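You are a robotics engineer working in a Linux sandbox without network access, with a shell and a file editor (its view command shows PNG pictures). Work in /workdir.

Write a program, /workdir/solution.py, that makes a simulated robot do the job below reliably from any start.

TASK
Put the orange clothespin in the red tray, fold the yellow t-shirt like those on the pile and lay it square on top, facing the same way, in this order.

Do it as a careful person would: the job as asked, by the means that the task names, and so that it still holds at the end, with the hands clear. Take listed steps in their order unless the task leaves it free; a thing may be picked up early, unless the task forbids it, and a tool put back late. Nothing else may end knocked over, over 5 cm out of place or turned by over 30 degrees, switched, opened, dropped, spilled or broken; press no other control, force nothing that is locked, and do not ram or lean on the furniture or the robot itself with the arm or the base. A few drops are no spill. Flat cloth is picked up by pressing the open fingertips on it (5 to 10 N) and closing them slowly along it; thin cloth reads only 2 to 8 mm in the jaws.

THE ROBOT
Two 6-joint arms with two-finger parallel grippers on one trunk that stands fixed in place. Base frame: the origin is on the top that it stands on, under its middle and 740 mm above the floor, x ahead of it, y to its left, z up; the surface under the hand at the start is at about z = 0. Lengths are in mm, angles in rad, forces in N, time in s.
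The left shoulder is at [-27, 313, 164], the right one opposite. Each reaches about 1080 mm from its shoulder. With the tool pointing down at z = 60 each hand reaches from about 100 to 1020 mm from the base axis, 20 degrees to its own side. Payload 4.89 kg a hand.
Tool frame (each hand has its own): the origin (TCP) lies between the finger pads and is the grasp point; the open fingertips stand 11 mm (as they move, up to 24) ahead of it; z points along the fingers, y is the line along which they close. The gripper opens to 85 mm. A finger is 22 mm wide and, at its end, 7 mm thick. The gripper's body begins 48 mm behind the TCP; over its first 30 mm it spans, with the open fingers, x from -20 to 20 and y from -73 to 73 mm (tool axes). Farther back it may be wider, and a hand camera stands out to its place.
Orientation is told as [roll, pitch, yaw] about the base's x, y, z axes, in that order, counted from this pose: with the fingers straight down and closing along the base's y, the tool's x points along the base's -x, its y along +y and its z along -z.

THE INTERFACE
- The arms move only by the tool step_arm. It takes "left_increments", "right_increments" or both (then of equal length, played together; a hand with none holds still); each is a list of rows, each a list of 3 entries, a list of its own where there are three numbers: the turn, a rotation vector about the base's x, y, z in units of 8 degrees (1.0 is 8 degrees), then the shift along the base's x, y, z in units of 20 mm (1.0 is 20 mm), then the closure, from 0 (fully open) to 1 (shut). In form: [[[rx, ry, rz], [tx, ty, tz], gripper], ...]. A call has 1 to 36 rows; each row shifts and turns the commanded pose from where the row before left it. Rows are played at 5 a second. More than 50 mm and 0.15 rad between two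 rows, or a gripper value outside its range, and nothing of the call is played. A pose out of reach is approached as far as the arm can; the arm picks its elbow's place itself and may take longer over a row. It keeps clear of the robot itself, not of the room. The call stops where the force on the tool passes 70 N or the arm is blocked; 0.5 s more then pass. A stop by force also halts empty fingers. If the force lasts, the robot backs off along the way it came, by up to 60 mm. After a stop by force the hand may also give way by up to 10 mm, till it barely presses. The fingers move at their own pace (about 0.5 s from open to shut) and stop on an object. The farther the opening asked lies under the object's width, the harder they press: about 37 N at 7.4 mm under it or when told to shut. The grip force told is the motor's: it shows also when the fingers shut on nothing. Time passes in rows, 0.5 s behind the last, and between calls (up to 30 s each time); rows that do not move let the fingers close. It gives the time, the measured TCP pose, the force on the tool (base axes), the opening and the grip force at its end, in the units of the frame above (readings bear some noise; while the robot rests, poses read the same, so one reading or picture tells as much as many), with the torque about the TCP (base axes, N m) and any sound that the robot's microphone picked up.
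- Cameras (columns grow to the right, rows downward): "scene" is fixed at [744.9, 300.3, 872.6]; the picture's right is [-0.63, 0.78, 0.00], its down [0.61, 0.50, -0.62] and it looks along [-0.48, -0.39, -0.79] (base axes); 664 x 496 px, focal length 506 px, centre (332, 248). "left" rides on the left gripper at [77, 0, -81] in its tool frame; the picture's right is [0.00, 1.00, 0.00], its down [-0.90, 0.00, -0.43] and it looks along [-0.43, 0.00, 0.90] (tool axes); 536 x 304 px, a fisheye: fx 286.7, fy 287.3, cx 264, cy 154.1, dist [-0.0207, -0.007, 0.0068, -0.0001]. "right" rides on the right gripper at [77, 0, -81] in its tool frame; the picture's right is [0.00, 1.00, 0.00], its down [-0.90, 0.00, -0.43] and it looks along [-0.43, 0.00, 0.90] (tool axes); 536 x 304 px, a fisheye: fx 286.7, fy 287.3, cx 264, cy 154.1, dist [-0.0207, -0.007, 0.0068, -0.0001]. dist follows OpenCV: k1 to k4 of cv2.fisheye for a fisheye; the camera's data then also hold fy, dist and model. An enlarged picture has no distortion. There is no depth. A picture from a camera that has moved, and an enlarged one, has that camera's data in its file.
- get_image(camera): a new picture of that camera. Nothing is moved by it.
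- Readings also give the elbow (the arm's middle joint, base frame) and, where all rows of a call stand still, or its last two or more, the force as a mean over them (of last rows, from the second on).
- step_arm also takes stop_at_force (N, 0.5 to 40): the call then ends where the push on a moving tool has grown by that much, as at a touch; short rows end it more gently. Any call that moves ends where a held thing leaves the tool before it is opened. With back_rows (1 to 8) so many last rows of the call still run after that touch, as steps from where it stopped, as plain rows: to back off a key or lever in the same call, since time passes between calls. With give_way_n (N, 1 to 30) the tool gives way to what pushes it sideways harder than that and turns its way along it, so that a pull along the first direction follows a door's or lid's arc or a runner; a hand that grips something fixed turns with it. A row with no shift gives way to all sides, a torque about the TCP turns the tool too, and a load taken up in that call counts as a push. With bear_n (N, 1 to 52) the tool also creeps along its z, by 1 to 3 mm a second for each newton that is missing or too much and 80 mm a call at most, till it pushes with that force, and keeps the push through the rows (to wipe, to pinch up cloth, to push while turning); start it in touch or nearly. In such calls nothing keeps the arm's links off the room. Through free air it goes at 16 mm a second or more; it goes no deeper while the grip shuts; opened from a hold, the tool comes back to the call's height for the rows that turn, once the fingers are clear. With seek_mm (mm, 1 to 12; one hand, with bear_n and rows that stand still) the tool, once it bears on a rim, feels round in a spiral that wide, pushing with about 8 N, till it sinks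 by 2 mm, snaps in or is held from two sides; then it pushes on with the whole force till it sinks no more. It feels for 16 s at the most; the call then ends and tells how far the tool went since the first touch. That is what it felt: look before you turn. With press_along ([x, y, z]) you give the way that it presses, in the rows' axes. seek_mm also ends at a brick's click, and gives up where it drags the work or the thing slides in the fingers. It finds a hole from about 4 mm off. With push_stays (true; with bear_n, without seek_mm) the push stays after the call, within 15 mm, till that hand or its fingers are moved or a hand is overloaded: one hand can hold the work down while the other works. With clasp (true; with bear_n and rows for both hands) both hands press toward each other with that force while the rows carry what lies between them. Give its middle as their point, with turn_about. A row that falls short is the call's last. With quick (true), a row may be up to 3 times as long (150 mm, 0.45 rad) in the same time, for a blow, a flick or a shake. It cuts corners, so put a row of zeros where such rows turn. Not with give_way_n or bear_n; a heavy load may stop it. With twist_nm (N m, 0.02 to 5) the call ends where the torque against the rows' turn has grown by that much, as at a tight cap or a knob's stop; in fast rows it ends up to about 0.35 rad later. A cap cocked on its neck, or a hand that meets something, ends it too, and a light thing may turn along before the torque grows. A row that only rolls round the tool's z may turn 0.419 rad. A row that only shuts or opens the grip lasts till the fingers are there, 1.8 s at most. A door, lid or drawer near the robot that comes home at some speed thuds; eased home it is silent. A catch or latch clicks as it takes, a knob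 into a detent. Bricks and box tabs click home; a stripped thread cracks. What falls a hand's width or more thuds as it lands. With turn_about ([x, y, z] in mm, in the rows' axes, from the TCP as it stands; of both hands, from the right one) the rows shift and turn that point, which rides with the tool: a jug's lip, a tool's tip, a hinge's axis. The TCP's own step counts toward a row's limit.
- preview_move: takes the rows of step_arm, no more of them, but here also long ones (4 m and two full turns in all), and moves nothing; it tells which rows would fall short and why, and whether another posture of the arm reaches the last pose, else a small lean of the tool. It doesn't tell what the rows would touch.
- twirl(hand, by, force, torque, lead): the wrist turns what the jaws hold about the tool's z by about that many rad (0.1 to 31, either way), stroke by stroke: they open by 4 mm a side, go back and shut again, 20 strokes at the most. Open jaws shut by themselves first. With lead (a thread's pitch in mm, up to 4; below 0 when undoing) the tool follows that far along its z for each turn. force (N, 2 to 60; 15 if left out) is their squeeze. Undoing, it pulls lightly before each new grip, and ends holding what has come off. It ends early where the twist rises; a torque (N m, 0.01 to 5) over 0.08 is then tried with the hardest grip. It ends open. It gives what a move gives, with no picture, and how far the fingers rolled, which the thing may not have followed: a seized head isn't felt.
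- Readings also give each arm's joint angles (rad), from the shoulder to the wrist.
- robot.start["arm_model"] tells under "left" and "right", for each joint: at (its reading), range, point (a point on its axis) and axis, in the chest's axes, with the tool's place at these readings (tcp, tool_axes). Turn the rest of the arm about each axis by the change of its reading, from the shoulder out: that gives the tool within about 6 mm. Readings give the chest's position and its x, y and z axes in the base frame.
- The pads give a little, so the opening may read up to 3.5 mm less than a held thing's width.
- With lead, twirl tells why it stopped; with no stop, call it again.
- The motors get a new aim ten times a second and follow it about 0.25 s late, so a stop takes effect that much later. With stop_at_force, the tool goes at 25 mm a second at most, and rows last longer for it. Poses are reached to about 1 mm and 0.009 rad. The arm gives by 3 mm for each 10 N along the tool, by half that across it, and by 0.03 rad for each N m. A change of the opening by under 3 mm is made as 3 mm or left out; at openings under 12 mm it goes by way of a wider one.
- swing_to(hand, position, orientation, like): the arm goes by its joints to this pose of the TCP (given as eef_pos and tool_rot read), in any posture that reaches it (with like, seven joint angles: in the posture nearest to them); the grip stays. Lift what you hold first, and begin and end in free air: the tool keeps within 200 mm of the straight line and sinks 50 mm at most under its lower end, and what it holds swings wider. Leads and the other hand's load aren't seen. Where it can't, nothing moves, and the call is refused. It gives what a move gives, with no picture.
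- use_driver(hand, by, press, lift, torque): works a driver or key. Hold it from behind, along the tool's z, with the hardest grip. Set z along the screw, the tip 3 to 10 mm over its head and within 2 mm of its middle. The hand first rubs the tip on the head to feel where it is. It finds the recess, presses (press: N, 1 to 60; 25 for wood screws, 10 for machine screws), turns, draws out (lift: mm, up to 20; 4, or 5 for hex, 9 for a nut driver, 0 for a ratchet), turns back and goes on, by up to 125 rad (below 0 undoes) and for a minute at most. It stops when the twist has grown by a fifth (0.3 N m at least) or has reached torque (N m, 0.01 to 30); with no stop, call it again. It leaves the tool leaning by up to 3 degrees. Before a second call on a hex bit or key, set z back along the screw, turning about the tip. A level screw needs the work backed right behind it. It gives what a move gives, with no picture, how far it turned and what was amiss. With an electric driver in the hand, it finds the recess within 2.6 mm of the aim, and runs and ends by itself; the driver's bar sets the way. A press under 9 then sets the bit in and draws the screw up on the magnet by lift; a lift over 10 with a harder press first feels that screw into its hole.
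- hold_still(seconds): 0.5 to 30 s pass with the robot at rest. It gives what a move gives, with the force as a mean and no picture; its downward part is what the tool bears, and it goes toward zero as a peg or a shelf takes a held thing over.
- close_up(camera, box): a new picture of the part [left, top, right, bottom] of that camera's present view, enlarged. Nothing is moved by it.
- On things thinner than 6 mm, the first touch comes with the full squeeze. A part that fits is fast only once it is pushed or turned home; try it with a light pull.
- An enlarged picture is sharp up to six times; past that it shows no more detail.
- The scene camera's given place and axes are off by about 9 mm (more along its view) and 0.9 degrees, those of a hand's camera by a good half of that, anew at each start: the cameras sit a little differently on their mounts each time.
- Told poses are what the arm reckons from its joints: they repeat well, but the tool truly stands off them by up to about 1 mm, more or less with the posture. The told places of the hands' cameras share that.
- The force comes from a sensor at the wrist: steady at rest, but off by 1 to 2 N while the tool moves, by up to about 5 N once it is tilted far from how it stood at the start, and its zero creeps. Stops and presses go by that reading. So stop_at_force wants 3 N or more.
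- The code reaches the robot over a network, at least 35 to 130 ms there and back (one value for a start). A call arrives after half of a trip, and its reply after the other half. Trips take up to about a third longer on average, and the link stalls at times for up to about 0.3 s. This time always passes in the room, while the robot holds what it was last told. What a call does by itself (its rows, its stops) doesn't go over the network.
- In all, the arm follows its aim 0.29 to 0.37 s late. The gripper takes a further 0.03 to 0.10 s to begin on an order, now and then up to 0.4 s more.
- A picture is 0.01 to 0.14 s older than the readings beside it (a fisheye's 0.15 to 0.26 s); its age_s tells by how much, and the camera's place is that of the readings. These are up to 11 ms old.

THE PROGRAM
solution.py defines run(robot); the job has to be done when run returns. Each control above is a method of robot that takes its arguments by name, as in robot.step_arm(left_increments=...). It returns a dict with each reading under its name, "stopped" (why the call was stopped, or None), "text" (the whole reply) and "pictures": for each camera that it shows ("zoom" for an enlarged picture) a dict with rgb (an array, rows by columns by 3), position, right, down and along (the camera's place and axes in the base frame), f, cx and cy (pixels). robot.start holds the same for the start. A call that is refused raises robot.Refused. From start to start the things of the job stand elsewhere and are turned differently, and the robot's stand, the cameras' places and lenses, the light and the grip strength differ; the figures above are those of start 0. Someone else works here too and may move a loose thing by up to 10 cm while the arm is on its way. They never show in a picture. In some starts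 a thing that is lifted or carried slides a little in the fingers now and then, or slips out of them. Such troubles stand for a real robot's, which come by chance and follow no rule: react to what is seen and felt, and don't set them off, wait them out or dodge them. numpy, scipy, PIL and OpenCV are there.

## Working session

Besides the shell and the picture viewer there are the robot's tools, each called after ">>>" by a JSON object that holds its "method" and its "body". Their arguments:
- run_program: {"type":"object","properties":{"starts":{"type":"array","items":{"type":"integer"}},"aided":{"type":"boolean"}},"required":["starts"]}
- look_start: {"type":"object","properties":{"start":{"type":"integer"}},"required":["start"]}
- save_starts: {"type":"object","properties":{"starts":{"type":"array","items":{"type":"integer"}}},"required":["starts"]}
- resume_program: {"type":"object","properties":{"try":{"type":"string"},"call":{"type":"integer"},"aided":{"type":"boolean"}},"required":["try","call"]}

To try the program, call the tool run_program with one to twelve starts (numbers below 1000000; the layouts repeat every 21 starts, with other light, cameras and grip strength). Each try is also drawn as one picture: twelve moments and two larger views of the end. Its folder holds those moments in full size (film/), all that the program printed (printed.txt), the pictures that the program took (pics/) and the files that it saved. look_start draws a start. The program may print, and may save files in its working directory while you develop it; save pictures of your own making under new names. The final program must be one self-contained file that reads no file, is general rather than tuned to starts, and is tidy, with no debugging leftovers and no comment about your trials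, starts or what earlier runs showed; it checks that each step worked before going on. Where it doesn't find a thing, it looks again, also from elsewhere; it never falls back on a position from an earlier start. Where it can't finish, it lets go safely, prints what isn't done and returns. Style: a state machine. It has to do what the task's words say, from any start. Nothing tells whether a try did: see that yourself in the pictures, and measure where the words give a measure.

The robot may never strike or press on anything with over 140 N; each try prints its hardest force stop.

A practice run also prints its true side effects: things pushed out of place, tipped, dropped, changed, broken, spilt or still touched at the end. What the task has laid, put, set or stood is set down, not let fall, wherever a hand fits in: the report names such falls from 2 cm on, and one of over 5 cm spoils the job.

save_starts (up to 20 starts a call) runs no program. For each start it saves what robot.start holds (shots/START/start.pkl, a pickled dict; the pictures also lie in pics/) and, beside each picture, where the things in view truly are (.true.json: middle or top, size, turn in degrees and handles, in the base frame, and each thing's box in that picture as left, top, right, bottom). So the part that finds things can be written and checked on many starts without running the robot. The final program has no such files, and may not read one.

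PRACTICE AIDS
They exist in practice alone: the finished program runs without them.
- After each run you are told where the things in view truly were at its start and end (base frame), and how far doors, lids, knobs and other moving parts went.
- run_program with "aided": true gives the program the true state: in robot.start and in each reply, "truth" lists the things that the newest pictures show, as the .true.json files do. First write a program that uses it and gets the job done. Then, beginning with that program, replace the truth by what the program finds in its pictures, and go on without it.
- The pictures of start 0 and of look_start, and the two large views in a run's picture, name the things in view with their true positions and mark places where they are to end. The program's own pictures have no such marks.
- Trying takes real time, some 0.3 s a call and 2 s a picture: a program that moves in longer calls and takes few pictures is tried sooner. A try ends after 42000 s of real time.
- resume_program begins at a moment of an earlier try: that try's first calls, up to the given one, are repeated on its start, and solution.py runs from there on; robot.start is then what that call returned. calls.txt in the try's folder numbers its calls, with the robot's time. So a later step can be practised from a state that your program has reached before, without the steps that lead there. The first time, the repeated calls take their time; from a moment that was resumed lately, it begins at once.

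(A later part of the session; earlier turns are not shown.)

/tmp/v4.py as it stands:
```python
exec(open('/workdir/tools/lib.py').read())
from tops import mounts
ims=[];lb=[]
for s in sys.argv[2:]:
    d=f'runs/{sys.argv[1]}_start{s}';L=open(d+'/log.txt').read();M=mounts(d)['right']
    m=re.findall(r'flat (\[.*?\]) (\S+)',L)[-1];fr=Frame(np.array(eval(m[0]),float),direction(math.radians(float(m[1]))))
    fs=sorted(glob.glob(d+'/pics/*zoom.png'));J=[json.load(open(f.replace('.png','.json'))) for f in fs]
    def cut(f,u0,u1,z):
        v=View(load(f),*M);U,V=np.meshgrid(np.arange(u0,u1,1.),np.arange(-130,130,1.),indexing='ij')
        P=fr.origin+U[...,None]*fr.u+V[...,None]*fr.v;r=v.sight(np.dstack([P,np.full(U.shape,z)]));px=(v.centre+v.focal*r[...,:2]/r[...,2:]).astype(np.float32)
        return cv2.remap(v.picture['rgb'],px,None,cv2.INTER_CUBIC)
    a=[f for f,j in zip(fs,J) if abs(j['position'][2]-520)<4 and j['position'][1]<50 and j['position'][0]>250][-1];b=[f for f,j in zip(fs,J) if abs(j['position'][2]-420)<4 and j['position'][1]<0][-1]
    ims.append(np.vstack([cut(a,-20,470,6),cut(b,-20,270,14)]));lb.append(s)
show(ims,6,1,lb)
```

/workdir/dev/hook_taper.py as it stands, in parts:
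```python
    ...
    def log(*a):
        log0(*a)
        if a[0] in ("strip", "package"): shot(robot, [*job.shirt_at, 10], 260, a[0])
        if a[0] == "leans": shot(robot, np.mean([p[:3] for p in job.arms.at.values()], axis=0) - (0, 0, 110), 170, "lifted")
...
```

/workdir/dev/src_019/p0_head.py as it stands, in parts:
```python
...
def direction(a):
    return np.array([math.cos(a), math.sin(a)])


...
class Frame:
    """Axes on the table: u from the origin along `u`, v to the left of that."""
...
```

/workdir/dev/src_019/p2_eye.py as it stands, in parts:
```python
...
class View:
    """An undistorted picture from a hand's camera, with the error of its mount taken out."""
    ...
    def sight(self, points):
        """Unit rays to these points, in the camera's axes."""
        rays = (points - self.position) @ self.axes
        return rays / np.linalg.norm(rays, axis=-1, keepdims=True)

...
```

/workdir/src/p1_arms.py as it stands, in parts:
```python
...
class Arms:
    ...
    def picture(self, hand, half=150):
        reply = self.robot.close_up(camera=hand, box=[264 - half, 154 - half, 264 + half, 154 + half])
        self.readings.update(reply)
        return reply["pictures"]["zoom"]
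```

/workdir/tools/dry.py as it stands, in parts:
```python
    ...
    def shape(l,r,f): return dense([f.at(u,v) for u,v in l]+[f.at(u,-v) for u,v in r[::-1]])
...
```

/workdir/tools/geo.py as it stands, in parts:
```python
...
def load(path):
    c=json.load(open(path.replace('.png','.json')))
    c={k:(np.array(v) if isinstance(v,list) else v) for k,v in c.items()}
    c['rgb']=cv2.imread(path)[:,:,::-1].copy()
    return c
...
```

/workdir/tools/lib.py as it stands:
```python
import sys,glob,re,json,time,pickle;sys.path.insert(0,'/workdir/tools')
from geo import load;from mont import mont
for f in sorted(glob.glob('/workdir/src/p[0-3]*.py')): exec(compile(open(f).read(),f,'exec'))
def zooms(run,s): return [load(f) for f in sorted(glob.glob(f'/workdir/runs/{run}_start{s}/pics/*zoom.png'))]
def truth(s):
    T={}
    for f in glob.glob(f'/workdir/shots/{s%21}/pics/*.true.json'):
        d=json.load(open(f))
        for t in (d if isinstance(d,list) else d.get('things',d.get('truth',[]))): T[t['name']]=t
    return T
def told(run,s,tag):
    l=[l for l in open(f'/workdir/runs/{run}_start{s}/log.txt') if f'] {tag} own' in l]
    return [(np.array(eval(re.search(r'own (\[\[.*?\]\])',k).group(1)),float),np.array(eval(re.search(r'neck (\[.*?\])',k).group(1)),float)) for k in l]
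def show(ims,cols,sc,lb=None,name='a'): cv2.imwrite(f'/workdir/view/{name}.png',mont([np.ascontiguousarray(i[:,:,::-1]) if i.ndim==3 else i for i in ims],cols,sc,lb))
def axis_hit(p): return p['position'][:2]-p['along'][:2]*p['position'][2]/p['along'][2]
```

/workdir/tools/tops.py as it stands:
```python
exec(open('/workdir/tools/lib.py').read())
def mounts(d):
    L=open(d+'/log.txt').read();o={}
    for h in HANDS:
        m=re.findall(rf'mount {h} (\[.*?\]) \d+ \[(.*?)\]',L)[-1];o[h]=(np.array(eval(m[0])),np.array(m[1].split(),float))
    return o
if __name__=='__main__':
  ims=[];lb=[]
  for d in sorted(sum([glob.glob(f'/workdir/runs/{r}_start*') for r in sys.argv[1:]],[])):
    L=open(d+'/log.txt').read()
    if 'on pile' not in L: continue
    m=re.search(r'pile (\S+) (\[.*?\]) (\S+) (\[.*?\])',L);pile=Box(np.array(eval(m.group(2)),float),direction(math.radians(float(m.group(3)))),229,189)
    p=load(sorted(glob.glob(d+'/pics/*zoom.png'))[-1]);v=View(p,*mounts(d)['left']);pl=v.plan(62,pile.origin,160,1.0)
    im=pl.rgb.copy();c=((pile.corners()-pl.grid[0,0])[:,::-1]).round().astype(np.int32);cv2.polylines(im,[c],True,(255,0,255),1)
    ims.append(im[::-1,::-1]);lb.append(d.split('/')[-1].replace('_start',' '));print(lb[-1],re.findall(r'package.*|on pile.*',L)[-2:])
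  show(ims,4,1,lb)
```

```bash
cd /workdir; rm -f view/a.png; python3 tools/tops.py 026; for d in runs/026_start*; do echo $d $(grep CREASE $d/log.txt) $(grep -c SETBACK $d/log.txt) $(grep -c firmed $d/log.txt) $(grep "TRUTH end" $d/log.txt | sed 's/.*.corners.: //' | sed 's/\.0//g'); done
```

```text
026 105 ["package {'own_corners': [[394.0, -274.0, 19.0], [363.0, -243.0, 14.0], [349.0, -181.0, 20.0], [445.0, -250.0, 18.0]], 'corners': [[413.0, -314.0, 8.0], [523.0, -145.0, 12.0], [423.0, -64.0, 18.0], [291.0, -211.0, 6.0]], 'top_z': 50.0, 'neck': [341.0, -267.0, 3.0], 'lies_open': 0.23}", 'on pile [1, 0] -1.8 [223, 162] [-109, -92] [111, 88]']
026 119 ["package {'own_corners': [[404.0, -265.0, 33.0], [371.0, -240.0, 4.0], [368.0, -202.0, 10.0], [459.0, -241.0, 18.0]], 'corners': [[435.0, -308.0, 8.0], [535.0, -144.0, 28.0], [425.0, -58.0, 17.0], [300.0, -214.0, 7.0]], 'top_z': 52.0, 'neck': [348.0, -261.0, 2.0], 'lies_open': 0.23}", 'on pile [-3, -3] -2.6 [221, 164] [-111, -97] [107, 85]']
026 126 ["package {'own_corners': [[356.0, -269.0, 16.0], [373.0, -251.0, 20.0], [361.0, -183.0, 16.0], [450.0, -229.0, 16.0]], 'corners': [[421.0, -309.0, 13.0], [537.0, -157.0, 10.0], [405.0, -64.0, 13.0], [290.0, -210.0, 7.0]], 'top_z': 42.0, 'neck': [343.0, -266.0, 2.0], 'lies_open': 0.25}", 'on pile [5, 1] 2.4 [219, 182] [-105, -93] [116, 100]']
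026 128 ["package {'own_corners': [[401.0, -259.0, 27.0], [396.0, -251.0, 14.0], [363.0, -174.0, 20.0], [451.0, -240.0, 12.0]], 'corners': [[413.0, -302.0, 5.0], [528.0, -148.0, 11.0], [416.0, -55.0, 29.0], [296.0, -230.0, 2.0]], 'top_z': 48.0, 'neck': [338.0, -259.0, 2.0], 'lies_open': 0.24}", 'on pile [5, 4] 3.5 [221, 164] [-105, -80] [118, 95]']
026 130 ["package {'own_corners': [[353.0, -212.0, 25.0], [392.0, -202.0, 29.0], [378.0, -198.0, 13.0], [428.0, -191.0, 19.0]], 'corners': [[427.0, -271.0, 12.0], [507.0, -92.0, 14.0], [377.0, -20.0, 15.0], [279.0, -207.0, 7.0]], 'top_z': 54.0, 'neck': [336.0, -244.0, 2.0], 'lies_open': 0.26}", 'on pile [9, 4] 0.0 [237, 178] [-110, -90] [127, 99]']
026 131 ["package {'own_corners': [[419.0, -269.0, 32.0], [403.0, -264.0, 16.0], [365.0, -200.0, 21.0], [465.0, -255.0, 8.0]], 'corners': [[426.0, -317.0, 2.0], [538.0, -159.0, 9.0], [422.0, -66.0, 14.0], [300.0, -224.0, 11.0]], 'top_z': 53.0, 'neck': [350.0, -278.0, 2.0], 'lies_open': 0.24}", 'on pile [8, 2] 0.5 [233, 161] [-108, -83] [124, 89]']
026 140 ["package {'own_corners': [[382.0, -244.0, 8.0], [384.0, -241.0, 22.0], [379.0, -180.0, 16.0], [461.0, -227.0, 12.0]], 'corners': [[438.0, -305.0, 13.0], [548.0, -148.0, 16.0], [416.0, -52.0, 6.0], [305.0, -233.0, 2.0]], 'top_z': 41.0, 'neck': [351.0, -263.0, 2.0], 'lies_open': 0.25}", 'on pile [0, 4] 1.0 [226, 184] [-112, -92] [114, 104]']
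026 143 ["package {'own_corners': [[393.0, -279.0, 5.0], [435.0, -255.0, 15.0], [371.0, -188.0, 12.0], [470.0, -244.0, 17.0]], 'corners': [[443.0, -320.0, 7.0], [549.0, -143.0, 17.0], [427.0, -71.0, 11.0], [315.0, -246.0, 2.0]], 'top_z': 45.0, 'neck': [358.0, -271.0, 2.0], 'lies_open': 0.23}", 'on pile [-4, -3] -1.0 [219, 174] [-114, -97] [105, 91]']
026 145 ["package {'own_corners': [[369.0, -268.0, 21.0], [385.0, -264.0, 10.0], [348.0, -192.0, 17.0], [449.0, -248.0, 11.0]], 'corners': [[414.0, -319.0, 6.0], [524.0, -159.0, 14.0], [398.0, -61.0, 8.0], [290.0, -234.0, 5.0]], 'top_z': 51.0, 'neck': [338.0, -281.0, 2.0], 'lies_open': 0.25}", 'on pile [4, -5] -2.9 [233, 170] [-115, -99] [118, 84]']
026 146 ["package {'own_corners': [[394.0, -247.0, 24.0], [393.0, -228.0, 19.0], [364.0, -179.0, 11.0], [450.0, -232.0, 20.0]], 'corners': [[423.0, -301.0, 8.0], [535.0, -148.0, 10.0], [427.0, -48.0, 24.0], [296.0, -225.0, 2.0]], 'top_z': 51.0, 'neck': [337.0, -255.0, 2.0], 'lies_open': 0.25}", 'on pile [6, -4] -3.4 [231, 178] [-107, -102] [120, 89]']
runs/026_start105 [0] CREASE [-4.0, -30.0] 0 5 [[-1, 137, 69], [199, 110, 57], [197, 292, 61], [-3, 268, 85]], 'top_z': 91, 'neck': [206, 215, 54], 'lies_open': 0.25}
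runs/026_start111 [0] CREASE [-4.0, -14.0] 7 0 [[270, -526, 11], [401, -462, 7], [287, -316, 38], [192, -339, 13]], 'top_z': 73, 'neck': [384, -434, 2], 'lies_open': 0.2}
runs/026_start119 [0] CREASE [-4.0, -30.0] 0 1 [[-7, 163, 80], [189, 126, 64], [199, 311, 53], [0, 296, 83]], 'top_z': 96, 'neck': [205, 233, 54], 'lies_open': 0.25}
runs/026_start126 [0] CREASE [-4.0, -14.0] 0 1 [[10, 122, 76], [201, 117, 63], [189, 309, 65], [4, 273, 86]], 'top_z': 94, 'neck': [210, 226, 55], 'lies_open': 0.26}
runs/026_start128 [0] CREASE [-4.0, -30.0] 0 4 [[-17, 154, 80], [176, 130, 58], [177, 308, 61], [-13, 289, 87]], 'top_z': 95, 'neck': [194, 231, 54], 'lies_open': 0.24}
runs/026_start130 [0] CREASE [-4.0, -22.0] 0 5 [[-98, 129, 73], [104, 119, 61], [95, 311, 49], [-104, 270, 71]], 'top_z': 94, 'neck': [120, 226, 54], 'lies_open': 0.28}
runs/026_start131 [0] CREASE [-4.0, -30.0] 0 2 [[10, 131, 76], [209, 129, 64], [209, 299, 54], [2, 267, 83]], 'top_z': 93, 'neck': [223, 222, 48], 'lies_open': 0.25}
runs/026_start132 [0] CREASE [-4.0, -30.0] 7 0 [[270, -526, 11], [401, -462, 7], [287, -316, 38], [192, -339, 13]], 'top_z': 73, 'neck': [384, -434, 2], 'lies_open': 0.2}
runs/026_start140 [0] CREASE [-4.0, -14.0] 0 2 [[-6, 150, 70], [189, 138, 63], [189, 320, 61], [-2, 306, 77]], 'top_z': 93, 'neck': [208, 234, 54], 'lies_open': 0.27}
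runs/026_start143 [0] CREASE [-4.0, -22.0] 0 3 [[-2, 111, 81], [194, 88, 67], [186, 280, 59], [-7, 243, 86]], 'top_z': 95, 'neck': [198, 206, 54], 'lies_open': 0.25}
runs/026_start145 [0] CREASE [-4.0, -22.0] 0 6 [[164, 104, 50], [196, 282, 66], [-13, 288, 83], [-27, 152, 80]], 'top_z': 92, 'neck': [198, 193, 54], 'lies_open': 0.27}
runs/026_start146 [0] CREASE [-4.0, -30.0] 0 1 [[-5, 139, 70], [186, 114, 50], [192, 305, 54], [-7, 281, 65]], 'top_z': 88, 'neck': [210, 220, 54], 'lies_open': 0.26}
```

View /workdir/view/a.png

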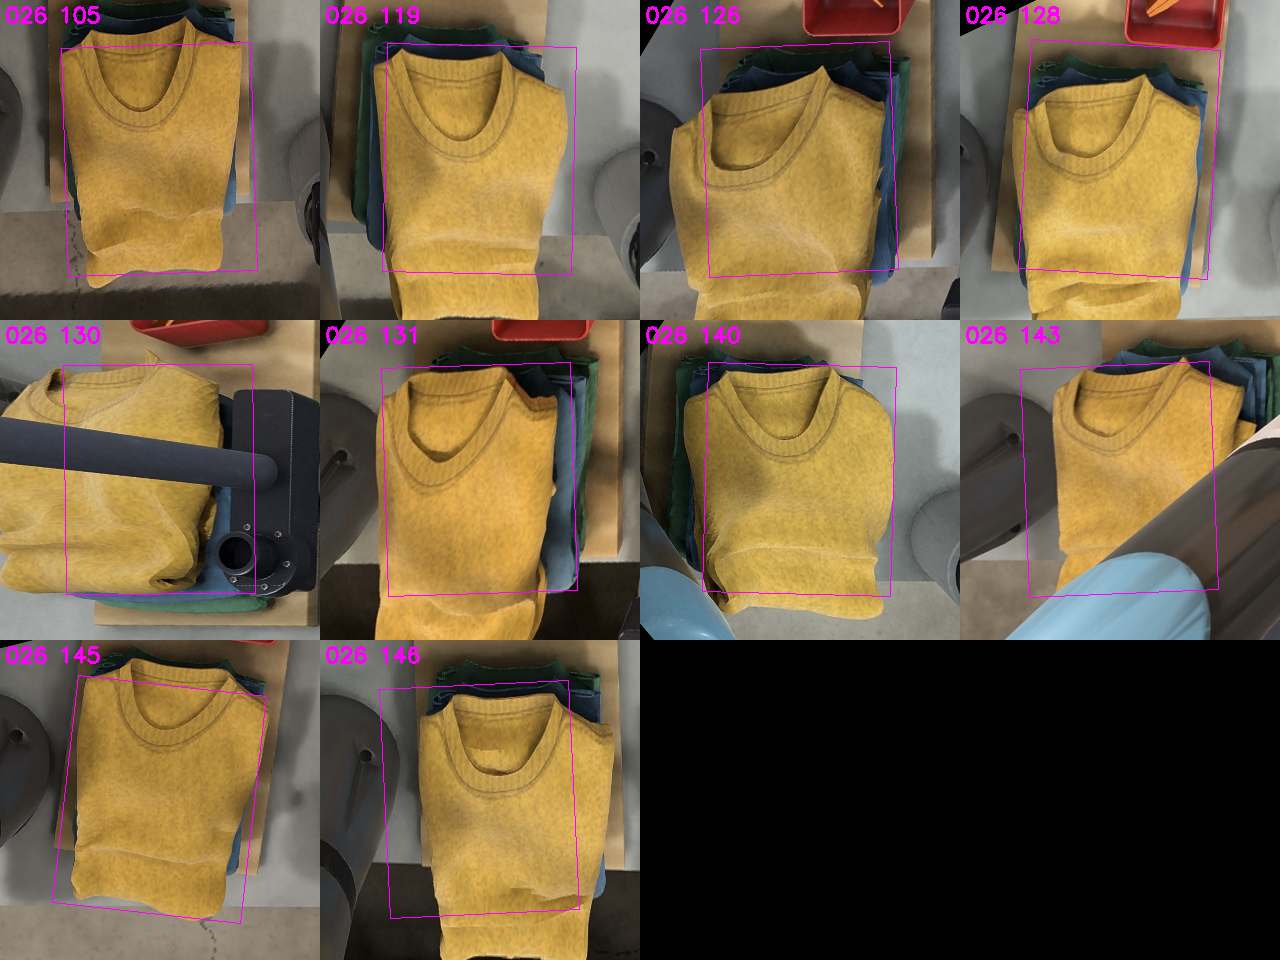

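```bash
cd /workdir && sed -i "s#p=load(sorted(glob.glob(d+'/pics/\*zoom.png'))\[-1\])#p=load([f for f in sorted(glob.glob(d+'/pics/*zoom.png')) if json.load(open(f[:-3]+'json'))['position'][2]<700][-1])#; s#re.findall(r'package.\*|on pile.\*',L)\[-2:\]#re.findall(r'] (package .*|on pile.*)',L)[-2:]#" tools/tops.py; rm -f view/a.png; python3 tools/tops.py 026 | cut -c1-120
```

```text
026 105 ['package [224, 153]', 'on pile [1, 0] -1.8 [223, 162] [-109, -92] [111, 88]']
026 119 ['package [223, 153]', 'on pile [-3, -3] -2.6 [221, 164] [-111, -97] [107, 85]']
026 126 ['package [221, 164]', 'on pile [5, 1] 2.4 [219, 182] [-105, -93] [116, 100]']
026 128 ['package [224, 155]', 'on pile [5, 4] 3.5 [221, 164] [-105, -80] [118, 95]']
026 130 ['package [230, 164]', 'on pile [9, 4] 0.0 [237, 178] [-110, -90] [127, 99]']
026 131 ['package [229, 154]', 'on pile [8, 2] 0.5 [233, 161] [-108, -83] [124, 89]']
026 140 ['package [226, 169]', 'on pile [0, 4] 1.0 [226, 184] [-112, -92] [114, 104]']
026 143 ['package [228, 156]', 'on pile [-4, -3] -1.0 [219, 174] [-114, -97] [105, 91]']
026 145 ['package [230, 164]', 'on pile [4, -5] -2.9 [233, 170] [-115, -99] [118, 84]']
026 146 ['package [231, 160]', 'on pile [6, -4] -3.4 [231, 178] [-107, -102] [120, 89]']
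```

View /workdir/view/a.png

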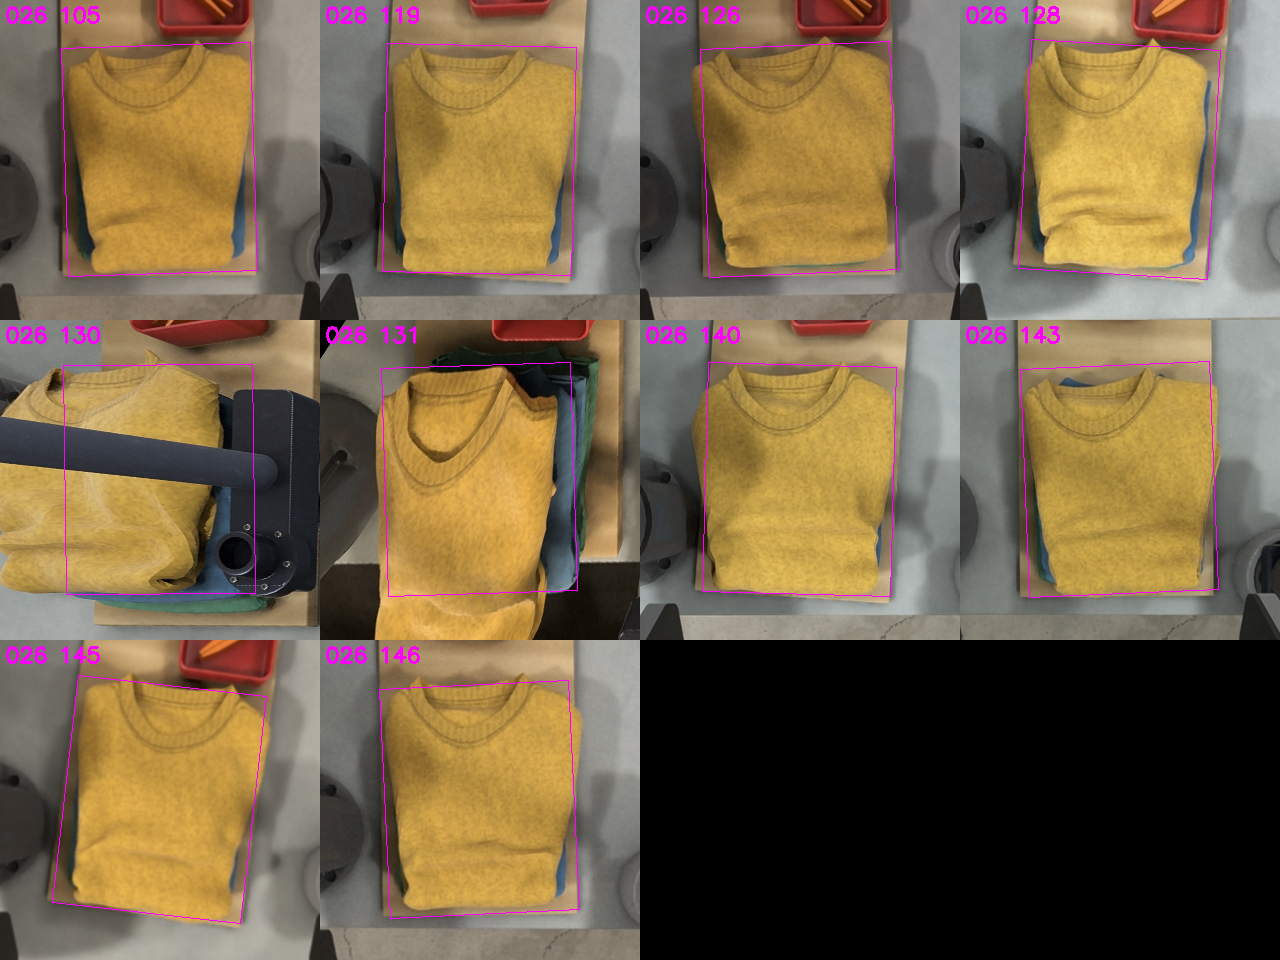

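```bash
cd /workdir && sed -i "s/\['position'\]\[2\]<700/['position'][2]<560 or abs(json.load(open(f[:-3]+'json'))['position'][0]-745)>400 and 0/" tools/tops.py; cp /tmp/v4.py tools/v4.py; rm -f view/a.png; python3 tools/v4.py 026 126 140 130 143 145 128; for s in 126 140 130 143 145 128; do grep -E "TRUTH (strip|lifted)" runs/026_start$s/log.txt | sed 's/\.0//g' | cut -c1-330; grep -E "\] (flat|side|strip)" runs/026_start$s/log.txt | tr '\n' ' '; echo; done
```

```text
[2198] TRUTH strip {'own_corners': [[593, 63, 20], [594, 47, 18], [359, -189, 22], [445, -233, 21]], 'corners': [[416, -313, 15], [655, 23, 6], [545, 114, 2], [287, -217, 9]], 'top_z': 41, 'neck': [339, -271, 2], 'lies_open': 0.47}
[2855] TRUTH lifted {'own_corners': [[362, -245, 104], [388, -258, 119], [338, -211, 161], [426, -258, 173]], 'corners': [[403, -317, 130], [456, -269, 250], [321, -180, 278], [298, -230, 117]], 'top_z': 311, 'neck': [369, -215, 88], 'lies_open': 08}
[1691] flat [341, -288] 54 430 [1695] side 1 [434, 80] 161 ['left', 'right'] [1942] side 1 [442, 0] -3 [] [1942] side -1 [423, 75] 148 ['left', 'right'] [2190] side 1 [443, -7] -1 [] [2190] side -1 [435, -5] 4 [] [2197] strip [226, -3] [442, 157] 
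[2242] TRUTH strip {'own_corners': [[607, 59, 20], [593, 51, 9], [374, -187, 16], [457, -231, 13]], 'corners': [[434, -309, 14], [665, 28, 14], [553, 123, 2], [303, -242, 2]], 'top_z': 37, 'neck': [348, -269, 2], 'lies_open': 0.48}
[3092] TRUTH lifted {'own_corners': [[370, -231, 115], [395, -243, 124], [357, -203, 171], [439, -247, 175]], 'corners': [[421, -309, 131], [466, -255, 251], [323, -169, 156], [307, -226, 120]], 'top_z': 311, 'neck': [383, -202, 82], 'lies_open': 08}
[1720] flat [350, -284] 55 432 [1724] side 1 [439, 76] 162 ['left', 'right'] [1975] side 1 [444, -3] 3 [] [1975] side -1 [419, 76] 147 ['left', 'right'] [2236] side 1 [450, -12] 3 [] [2236] side -1 [435, 4] 2 [] [2241] strip [226, -2] [445, 163] 
[2990] TRUTH strip {'own_corners': [[520, 129, 6], [529, 106, 20], [375, -202, 21], [423, -194, 21]], 'corners': [[423, -275, 12], [584, 100, 11], [474, 163, 2], [276, -209, 8]], 'top_z': 56, 'neck': [334, -246, 2], 'lies_open': 0.45}
[3799] TRUTH lifted {'own_corners': [[348, -202, 121], [373, -233, 141], [371, -199, 139], [417, -214, 158]], 'corners': [[406, -267, 141], [451, -213, 148], [305, -146, 183], [287, -169, 101]], 'top_z': 311, 'neck': [360, -174, 77], 'lies_open': 09}
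[1894] flat [328, -253] 62 426 [1900] side 1 [428, 87] 165 ['left', 'right'] [2557] side 1 [437, -8] -6 [] [2557] side -1 [418, 79] 95 ['left', 'right'] [2983] side 1 [436, -6] -9 [] [2983] side -1 [435, -6] 14 [] [2988] strip [221, -9] [436, 154] 
[2498] TRUTH strip {'own_corners': [[602, 66, 19], [581, 41, 23], [365, -194, 16], [464, -249, 19]], 'corners': [[438, -325, 6], [654, 36, 7], [552, 114, 8], [311, -250, 2]], 'top_z': 32, 'neck': [354, -274, 2], 'lies_open': 0.44}
[3236] TRUTH lifted {'own_corners': [[392, -252, 109], [419, -261, 132], [358, -215, 150], [450, -268, 164]], 'corners': [[427, -322, 135], [471, -266, 113], [343, -190, 232], [320, -205, 107]], 'top_z': 311, 'neck': [380, -211, 89], 'lies_open': 08}
[1874] flat [354, -298] 56 435 [1879] side 1 [437, 87] 166 ['left', 'right'] [2126] side 1 [450, 1] -7 [] [2126] side -1 [423, 83] 153 ['left', 'right'] [2493] side 1 [447, 3] -8 [] [2493] side -1 [443, -9] 4 [] [2497] strip [229, -4] [450, 148] 
[2593] TRUTH strip {'own_corners': [[586, 52, 11], [568, 45, 28], [347, -194, 25], [443, -252, 12]], 'corners': [[412, -322, 14], [627, 34, 13], [519, 110, 10], [297, -256, 2]], 'top_z': 33, 'neck': [331, -282, 2], 'lies_open': 0.45}
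[3695] TRUTH lifted {'own_corners': [[370, -260, 113], [387, -256, 135], [337, -216, 161], [432, -272, 166]], 'corners': [[401, -314, 152], [452, -269, 219], [324, -188, 233], [308, -243, 139]], 'top_z': 312, 'neck': [383, -225, 80], 'lies_open': 08}
[1983] flat [331, -301] 55 435 [1990] side 1 [439, 89] 167 ['left', 'right'] [2306] side 1 [451, 0] 4 [] [2306] side -1 [424, 84] 148 ['left', 'right'] [2587] side 1 [445, 15] 5 [] [2587] side -1 [445, -18] 0 [] [2592] strip [226, 4] [445, 156] 
[3068] TRUTH strip {'own_corners': [[624, 37, 9], [566, 62, 21], [358, -179, 30], [446, -245, 13]], 'corners': [[406, -308, 9], [643, 39, 6], [561, 109, 13], [292, -236, 2]], 'top_z': 39, 'neck': [334, -264, 2], 'lies_open': 0.43}
[3697] TRUTH lifted {'own_corners': [[375, -272, 128], [394, -242, 126], [331, -205, 170], [430, -252, 164]], 'corners': [[394, -306, 134], [445, -251, 238], [322, -163, 126], [304, -178, 151]], 'top_z': 308, 'neck': [367, -196, 87], 'lies_open': 08}
[2464] flat [338, -281] 54 431 [2470] side 1 [433, 96] 170 ['left', 'right'] [2799] side 1 [446, -3] -1 [] [2799] side -1 [418, 91] 149 ['left', 'right'] [3061] side 1 [452, -12] 5 [] [3061] side -1 [439, 2] 0 [] [3067] strip [228, -3] [446, 144] 
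```

View /workdir/view/a.png

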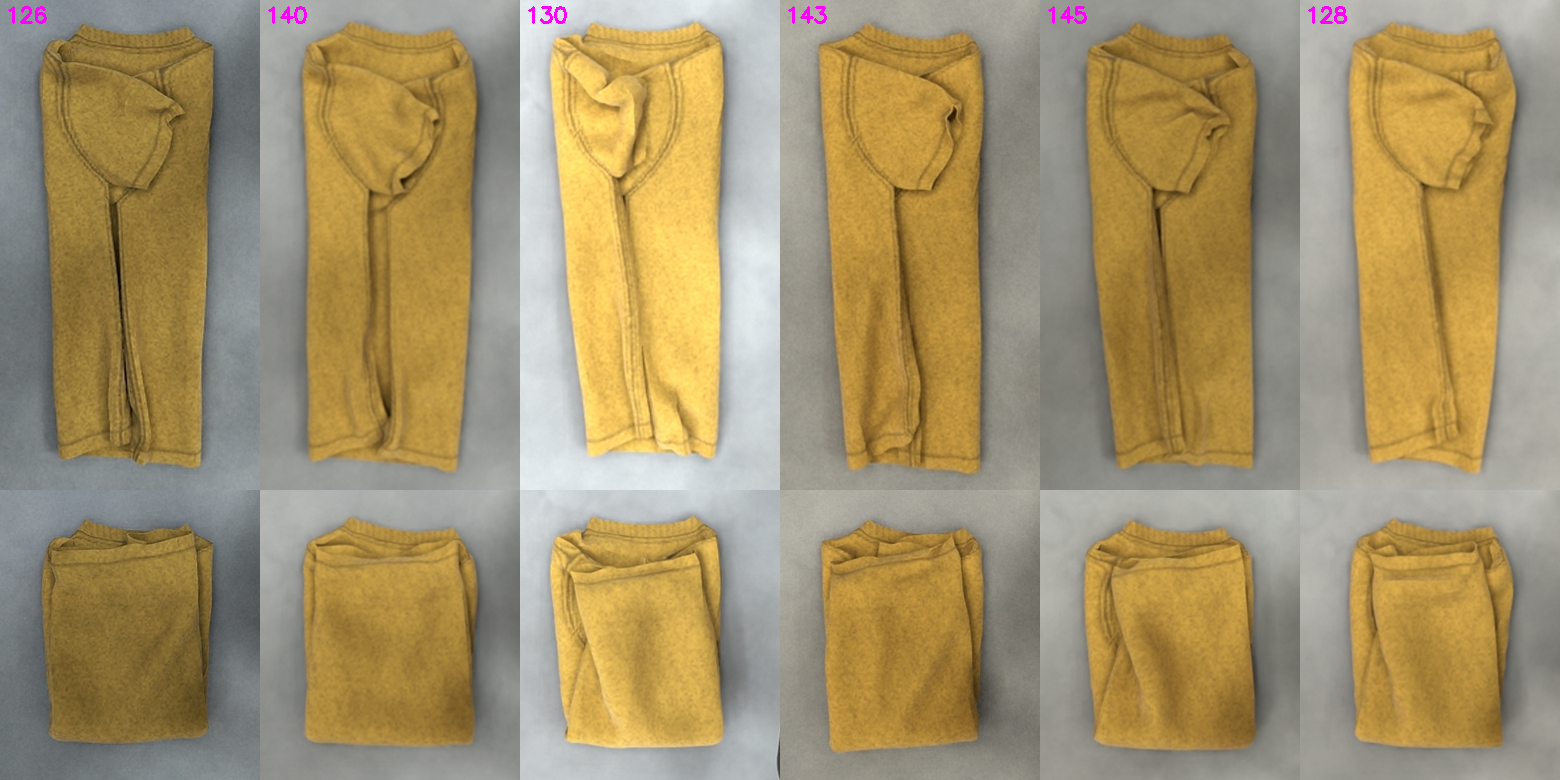

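```bash
cd /workdir && cat > tools/v5.py <<'EOF'
exec(open('/workdir/tools/lib.py').read())
from tops import mounts
ims=[];lb=[]
for s in sys.argv[2:]:
    d=f'runs/{sys.argv[1]}_start{s}';L=open(d+'/log.txt').read();M=mounts(d)['right']
    m=re.findall(r'flat (\[.*?\]) (\S+)',L)[-1];fr=Frame(np.array(eval(m[0]),float),direction(math.radians(float(m[1]))))
    fs=sorted(glob.glob(d+'/pics/*zoom.png'));J=[json.load(open(f.replace('.png','.json'))) for f in fs]
    def cut(f,u0,u1,z):
        v=View(load(f),*M);U,V=np.meshgrid(np.arange(u0,u1,1.),np.arange(-260,260,1.),indexing='ij')
        P=fr.origin+U[...,None]*fr.u+V[...,None]*fr.v;r=v.sight(np.dstack([P,np.full(U.shape,z)]));px=(v.centre+v.focal*r[...,:2]/r[...,2:]).astype(np.float32)
        im=cv2.remap(v.picture['rgb'],px,None,cv2.INTER_CUBIC)
        for x in (175,260,345): im[::3,x]=(255,0,255)
        return im
    a=[f for f,j in zip(fs,J) if abs(j['position'][2]-560)<4 and j['position'][1]<50 and j['position'][0]>250][-3:]
    for f in a: ims.append(cut(f,-30,220,4));lb.append(s)
show(ims,3,1,lb)
EOF
rm -f view/a.png; python3 tools/v5.py 026 126 140 130 143
```

```text
(no output)
```

View /workdir/view/a.png

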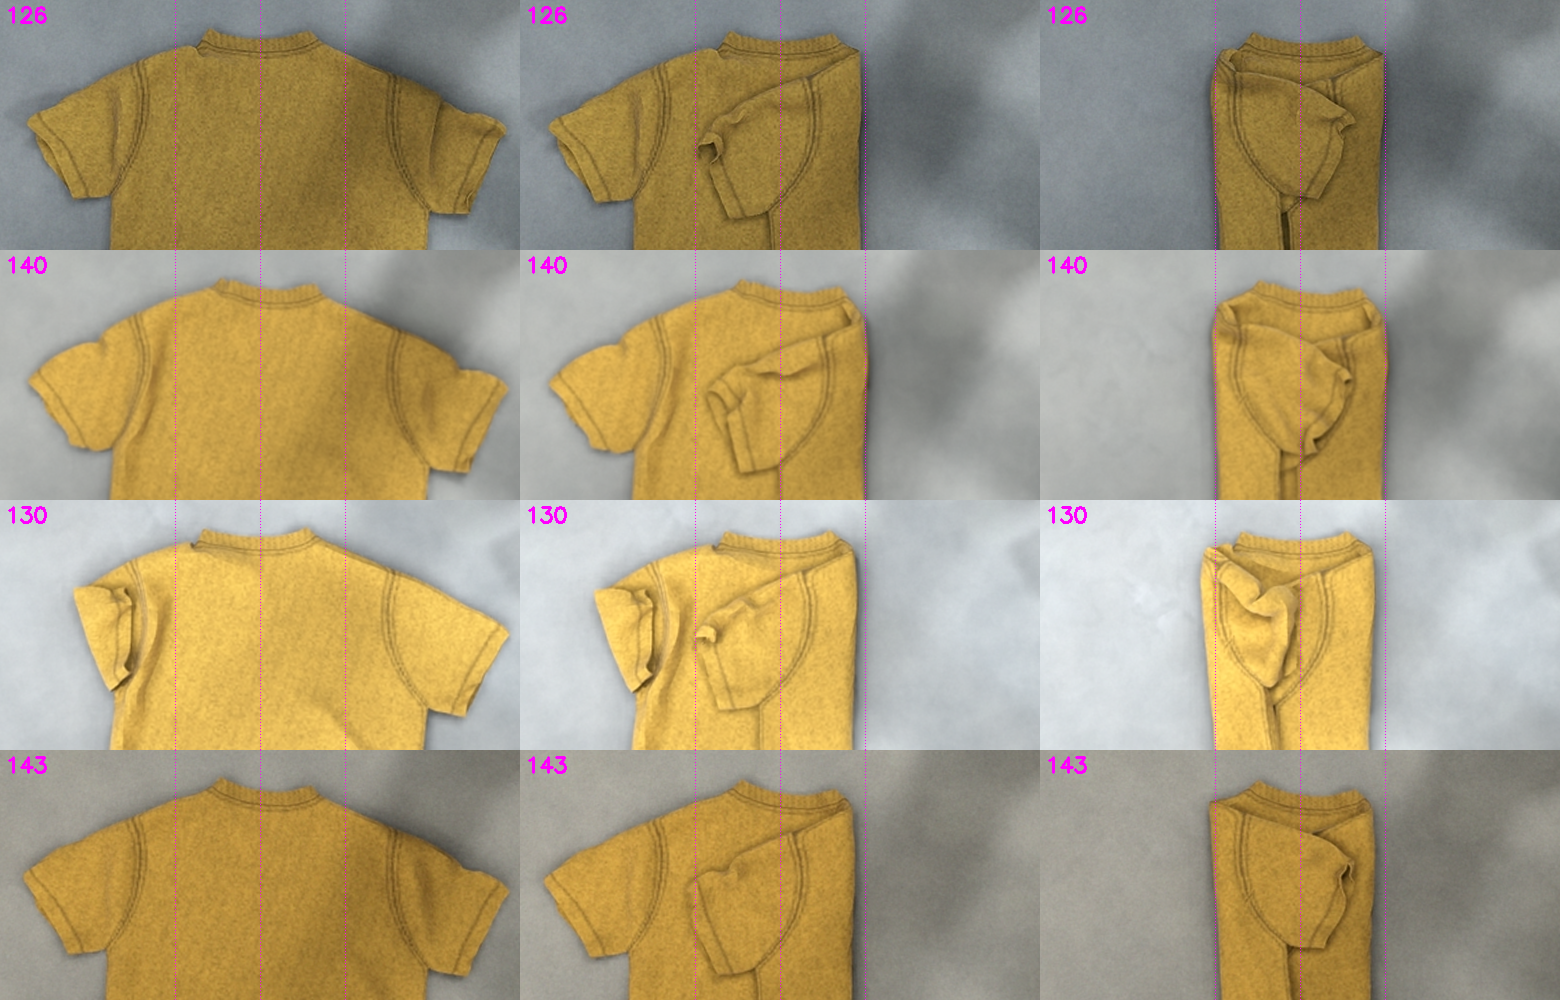

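```bash
cd /workdir && rm -f view/a.png && python3 - <<'EOF'
exec(open('/workdir/tools/lib.py').read())
ims=[];lb=[]
for s in (126,140,119,145,146,105):
    f=sorted(glob.glob(f'runs/026_start{s}/pics/*zoom.png'))[-1]
    im=load(f)['rgb'];h,w=im.shape[:2];ims.append(cv2.resize(im,(480,480*h//w)));lb.append(str(s))
show(ims,3,1,lb)
EOF
```

```text
(no output)
```

View /workdir/view/a.png

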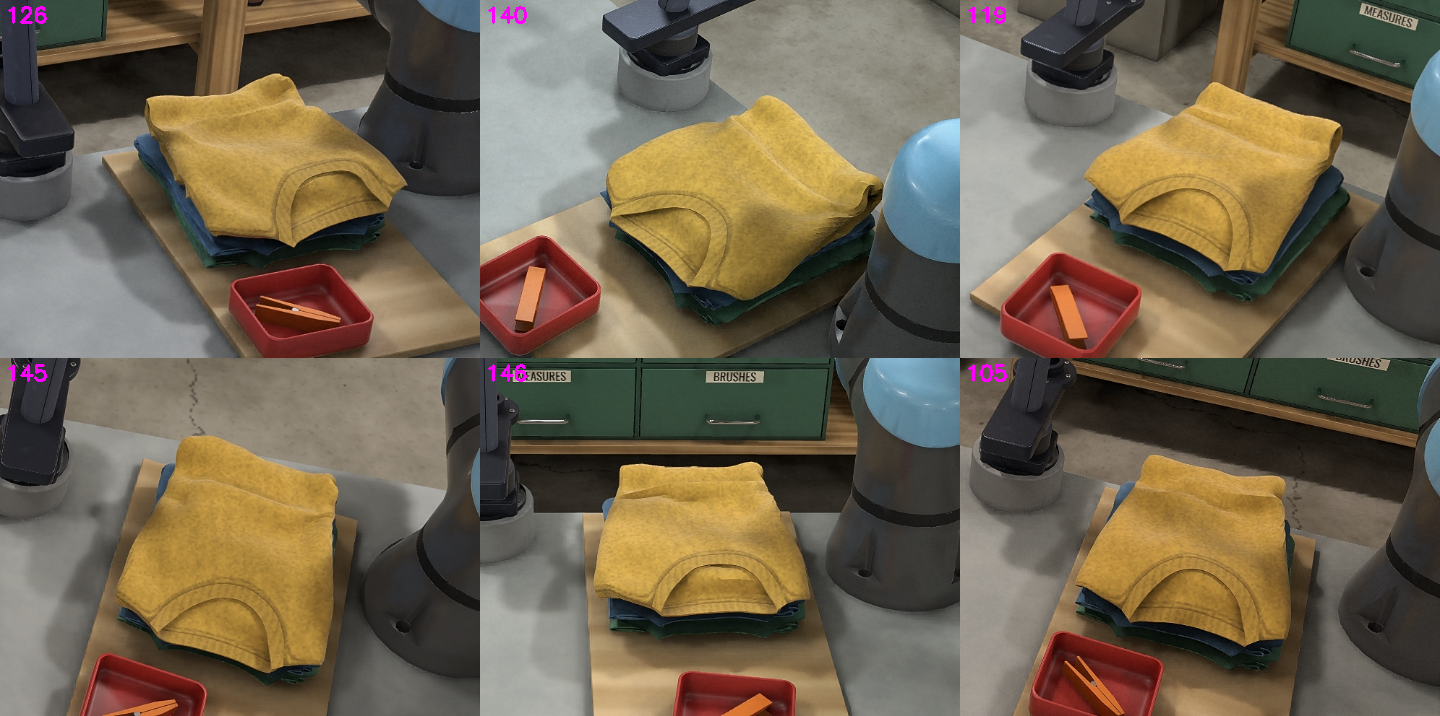

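```bash
cd /workdir && for d in runs/01[5679]_start* runs/02[26]_start*; do n=$(grep -c '\] pin ' $d/log.txt); o=$(grep -c 'over tray' $d/log.txt); if [ $n -gt 1 -o $o -gt 1 ]; then echo $d; grep -E '\] (pin |over tray|gripped)' $d/log.txt | cut -c1-130; fi; done | head -70; echo; grep -v SETBACK runs/026_start111/log.txt | cut -c1-200; cat runs/026_start111/calls.txt | sed -n '30,52p' | cut -c1-160
```

```text
runs/015_start0
[46] pin [372, 254] 68 [72, 17] lean [1.17 0.   0.  ] 16.0
[52] gripped 14.4 [372, 254, 12] [1] [0, 0, 0]
[61] pin [391, 248] 68 [71, 15] lean [1.18 0.   0.  ] 16.0
[69] gripped 14.4 [391, 248, 2] [] [0, 0, 0]
[75] over tray [289, 155, 63] ([287, 153], [76, 16]) ([287, 154], [97, 86]) [289, 155] 14.4
runs/015_start14
[48] pin [316, 342] 8 [74, 16] lean [0.17 0.   0.  ] 16.0
[55] gripped 16.0 [316, 342, 12] [-1] [0, 0, 0]
[65] pin [313, 359] 11 [74, 16] lean [0.22 0.   0.  ] 16.0
[73] gripped 16.0 [313, 359, 2] [] [0, 0, 0]
[81] over tray [315, 192, 63] ([315, 190], [77, 19]) ([314, 190], [99, 88]) [315, 192] 16.0
runs/015_start9
[46] pin [351, 226] -87 [65, 14] lean [-1.51  0.    0.  ] 16.0
[52] gripped 14.4 [351, 226, 12] [-1] [0, 0, 0]
[61] pin [369, 229] -88 [59, 13] lean [-1.49  0.    0.  ] 16.0
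[63] pin [369, 228] -88 [61, 13] lean [-1.53  0.    0.  ] 16.0
[72] gripped 14.4 [369, 229, 7] [] [0, 0, 0]
[78] over tray [281, 125, 63] None ([280, 126], [98, 88]) [281, 124] 14.4
runs/017_start109
[63] pin [187, 339] -9 [72, 17] lean [-0.18  0.33 -0.22] [0.0, 0.0, 0.0]
[71] gripped 0.0 [187, 339, 9] [] [1, 0, 0]
[86] pin [187, 339] -9 [72, 17] lean [-0.18  0.33 -0.22] [0.0, 0.0, 0.0]
[94] gripped 0.0 [187, 339, 9] [] [0, 0, 0]
[108] pin [187, 339] -9 [72, 17] lean [-0.18  0.33 -0.22] [0.0, 0.0, 0.0]
[116] gripped 0.0 [187, 339, 9] [] [0, 0, 0]
[131] pin [187, 339] -9 [72, 17] lean [-0.18  0.33 -0.22] [0.0, 0.0, 0.0]
[139] gripped 0.0 [187, 339, 9] [] [0, 1, 0]
[152] pin [187, 339] -9 [72, 17] lean [-0.18  0.33 -0.22] [0.0, 0.0, 0.0]
[159] gripped 0.0 [187, 339, 20] [-1] [0, 0, 0]
[171] pin [187, 339] -9 [72, 17] lean [-0.18  0.33 -0.22] [0.0, 0.0, 0.0]
[178] gripped 0.0 [187, 339, 9] [] [0, 0, 0]
[190] pin [187, 339] -9 [72, 17] lean [-0.18  0.33 -0.22] [0.0, 0.0, 0.0]
[197] gripped 0.0 [187, 339, 9] [] [1, 0, 0]
runs/019_start105
[46] pin [371, 254] 68 [73, 17] lean [ 1.18  0.   -0.  ] [0.0, 0.0, 0.0]
[53] gripped 14.5 [371, 254, 12] [1] [0, 0, 1]
[63] pin [394, 245] 68 [72, 16] lean [ 1.18  0.   -0.  ] [0.0, 0.0, 0.0]
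[70] gripped 14.5 [394, 245, 2] [] [1, 0, 1]
[76] over tray [288, 155, 61] ([287, 153], [77, 17]) ([287, 153], [96, 86]) [288, 155] 14.5
runs/019_start108
[50] pin [280, 365] 61 [70, 15] lean [1.07 0.12 0.22] [0.0, 0.0, 0.0]
[53] pin [280, 364] 61 [70, 15] lean [1.06 0.12 0.22] [0.0, 0.0, 0.0]
[59] gripped 14.4 [280, 364, 5] [] [0, 0, 0]
[66] over tray [317, 187, 64] ([315, 185], [71, 16]) ([316, 187], [96, 86]) [317, 187] 14.4
runs/019_start109
[49] pin [191, 340] -10 [84, 16] lean [ 2.95  0.41 -0.08] [0.0, 0.0, 0.0]
[56] gripped 13.3 [191, 340, 17] [-1] [1, 1, 0]
[68] pin [192, 363] -11 [72, 16] lean [-0.21  0.41 -0.09] [0.0, 0.0, 0.0]
[76] gripped 14.3 [192, 363, 6] [] [1, 1, 0]
[83] over tray [218, 190, 65] ([218, 189], [73, 17]) ([217, 190], [99, 89]) [218, 190] 14.3
runs/019_start114
[48] pin [352, 223] -87 [74, 17] lean [-1.53  0.    0.  ] [0.0, 0.0, 0.0]
[55] gripped 14.3 [352, 223, 12] [-1] [0, 0, 0]
[66] pin [378, 225] -89 [73, 15] lean [-1.56  0.    0.  ] [0.0, 0.0, 0.0]
[73] gripped 14.3 [378, 225, 2] [] [0, 0, 0]
[80] over tray [282, 125, 61] ([283, 126], [81, 18]) ([282, 127], [100, 90]) [282, 125] 14.3
runs/019_start119
[51] pin [318, 342] 7 [72, 16] lean [0.13 0.   0.  ] [0.0, 0.0, 0.0]
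[54] pin [317, 342] 6 [72, 16] lean [0.11 0.   0.  ] [0.0, 0.0, 0.0]
[60] gripped 16.0 [317, 342, 12] [-1] [0, 0, 0]
[70] pin [314, 365] 6 [72, 16] lean [0.12 0.   0.  ] [0.0, 0.0, 0.0]
[72] pin [314, 365] 5 [72, 16] lean [0.1 0.  0. ] [0.0, 0.0, 0.0]
[80] gripped 16.0 [314, 365, 2] [] [0, 0, 0]
[87] over tray [316, 191, 61] ([315, 188], [75, 19]) ([315, 190], [94, 85]) [316, 191] 16.0
runs/022_start105
[59] pin [370, 254] 69 [73, 18] lean [ 1.19  0.   -0.  ] [0.0, 0.0, 0.0]
[70] gripped 14.5 [370, 254, 12] [1] [1, 0, 1]
[85] pin [395, 246] 69 [72, 16] lean [ 1.18  0.   -0.  ] [0.0, 0.0, 0.0]
[94] gripped 14.5 [395, 246, 2] [] [1, 0, 1]

[0] CREASE [-4.0, -14.0]
[52] mount left [1.1655, 0.6176, 2.0258, -0.0038, 0.005, 0.0018] 106 [0.   0.04]
[54] mount right [0.3935, 3.8346, 1.3148, 0.0033, -0.0004, -0.0089] 637 [-0.01  0.01]
[71] edge 638.8791031271153 pile 43.0 [-6, 190] 10.5 [220, 182]
[87] pin [181, 339] -37 [74, 21] lean [-0.63  0.34 -0.25] [0.0, 0.0, 11.0]
[96] gripped 14.8 [181, 339, 17] [1, -1] [0, 0, 1]
[107] over tray [197, 223, 76] ([197, 222], [75, 16]) ([198, 221], [101, 92]) [197, 223] 14.8
[115] set down [197, 223, 34] 34 [0, 0, 1] 14.8
[226] TRUTH end {'own_corners': [[221.0, -398.0, 2.0], [250.0, -485.0, 2.0], [281.0, -512.0, 1.0], [239.0, -333.0, 1.0]], 'corners': [[270.0, -526.0, 11.0], [401.0, -462.0, 7.0], [287.0, -316.0, 38.0]
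30 32.6 s preview_move
31 32.7 s preview_move
32 32.8 s preview_move
33 35.0 s step_arm
34 35.1 s close_up
35 36.6 s step_arm
36 40.4 s step_arm
37 42.4 s step_arm
38 43.8 s step_arm
39 43.9 s preview_move
40 45.9 s step_arm
41 46.0 s close_up
42 51.0 s step_arm
43 53.0 s step_arm
44 55.0 s step_arm
45 55.1 s close_up
46 57.8 s step_arm
47 59.4 s step_arm
48 59.5 s close_up
49 59.7 s preview_move
50 59.8 s preview_move
51 59.9 s preview_move
52 60.1 s preview_move
```

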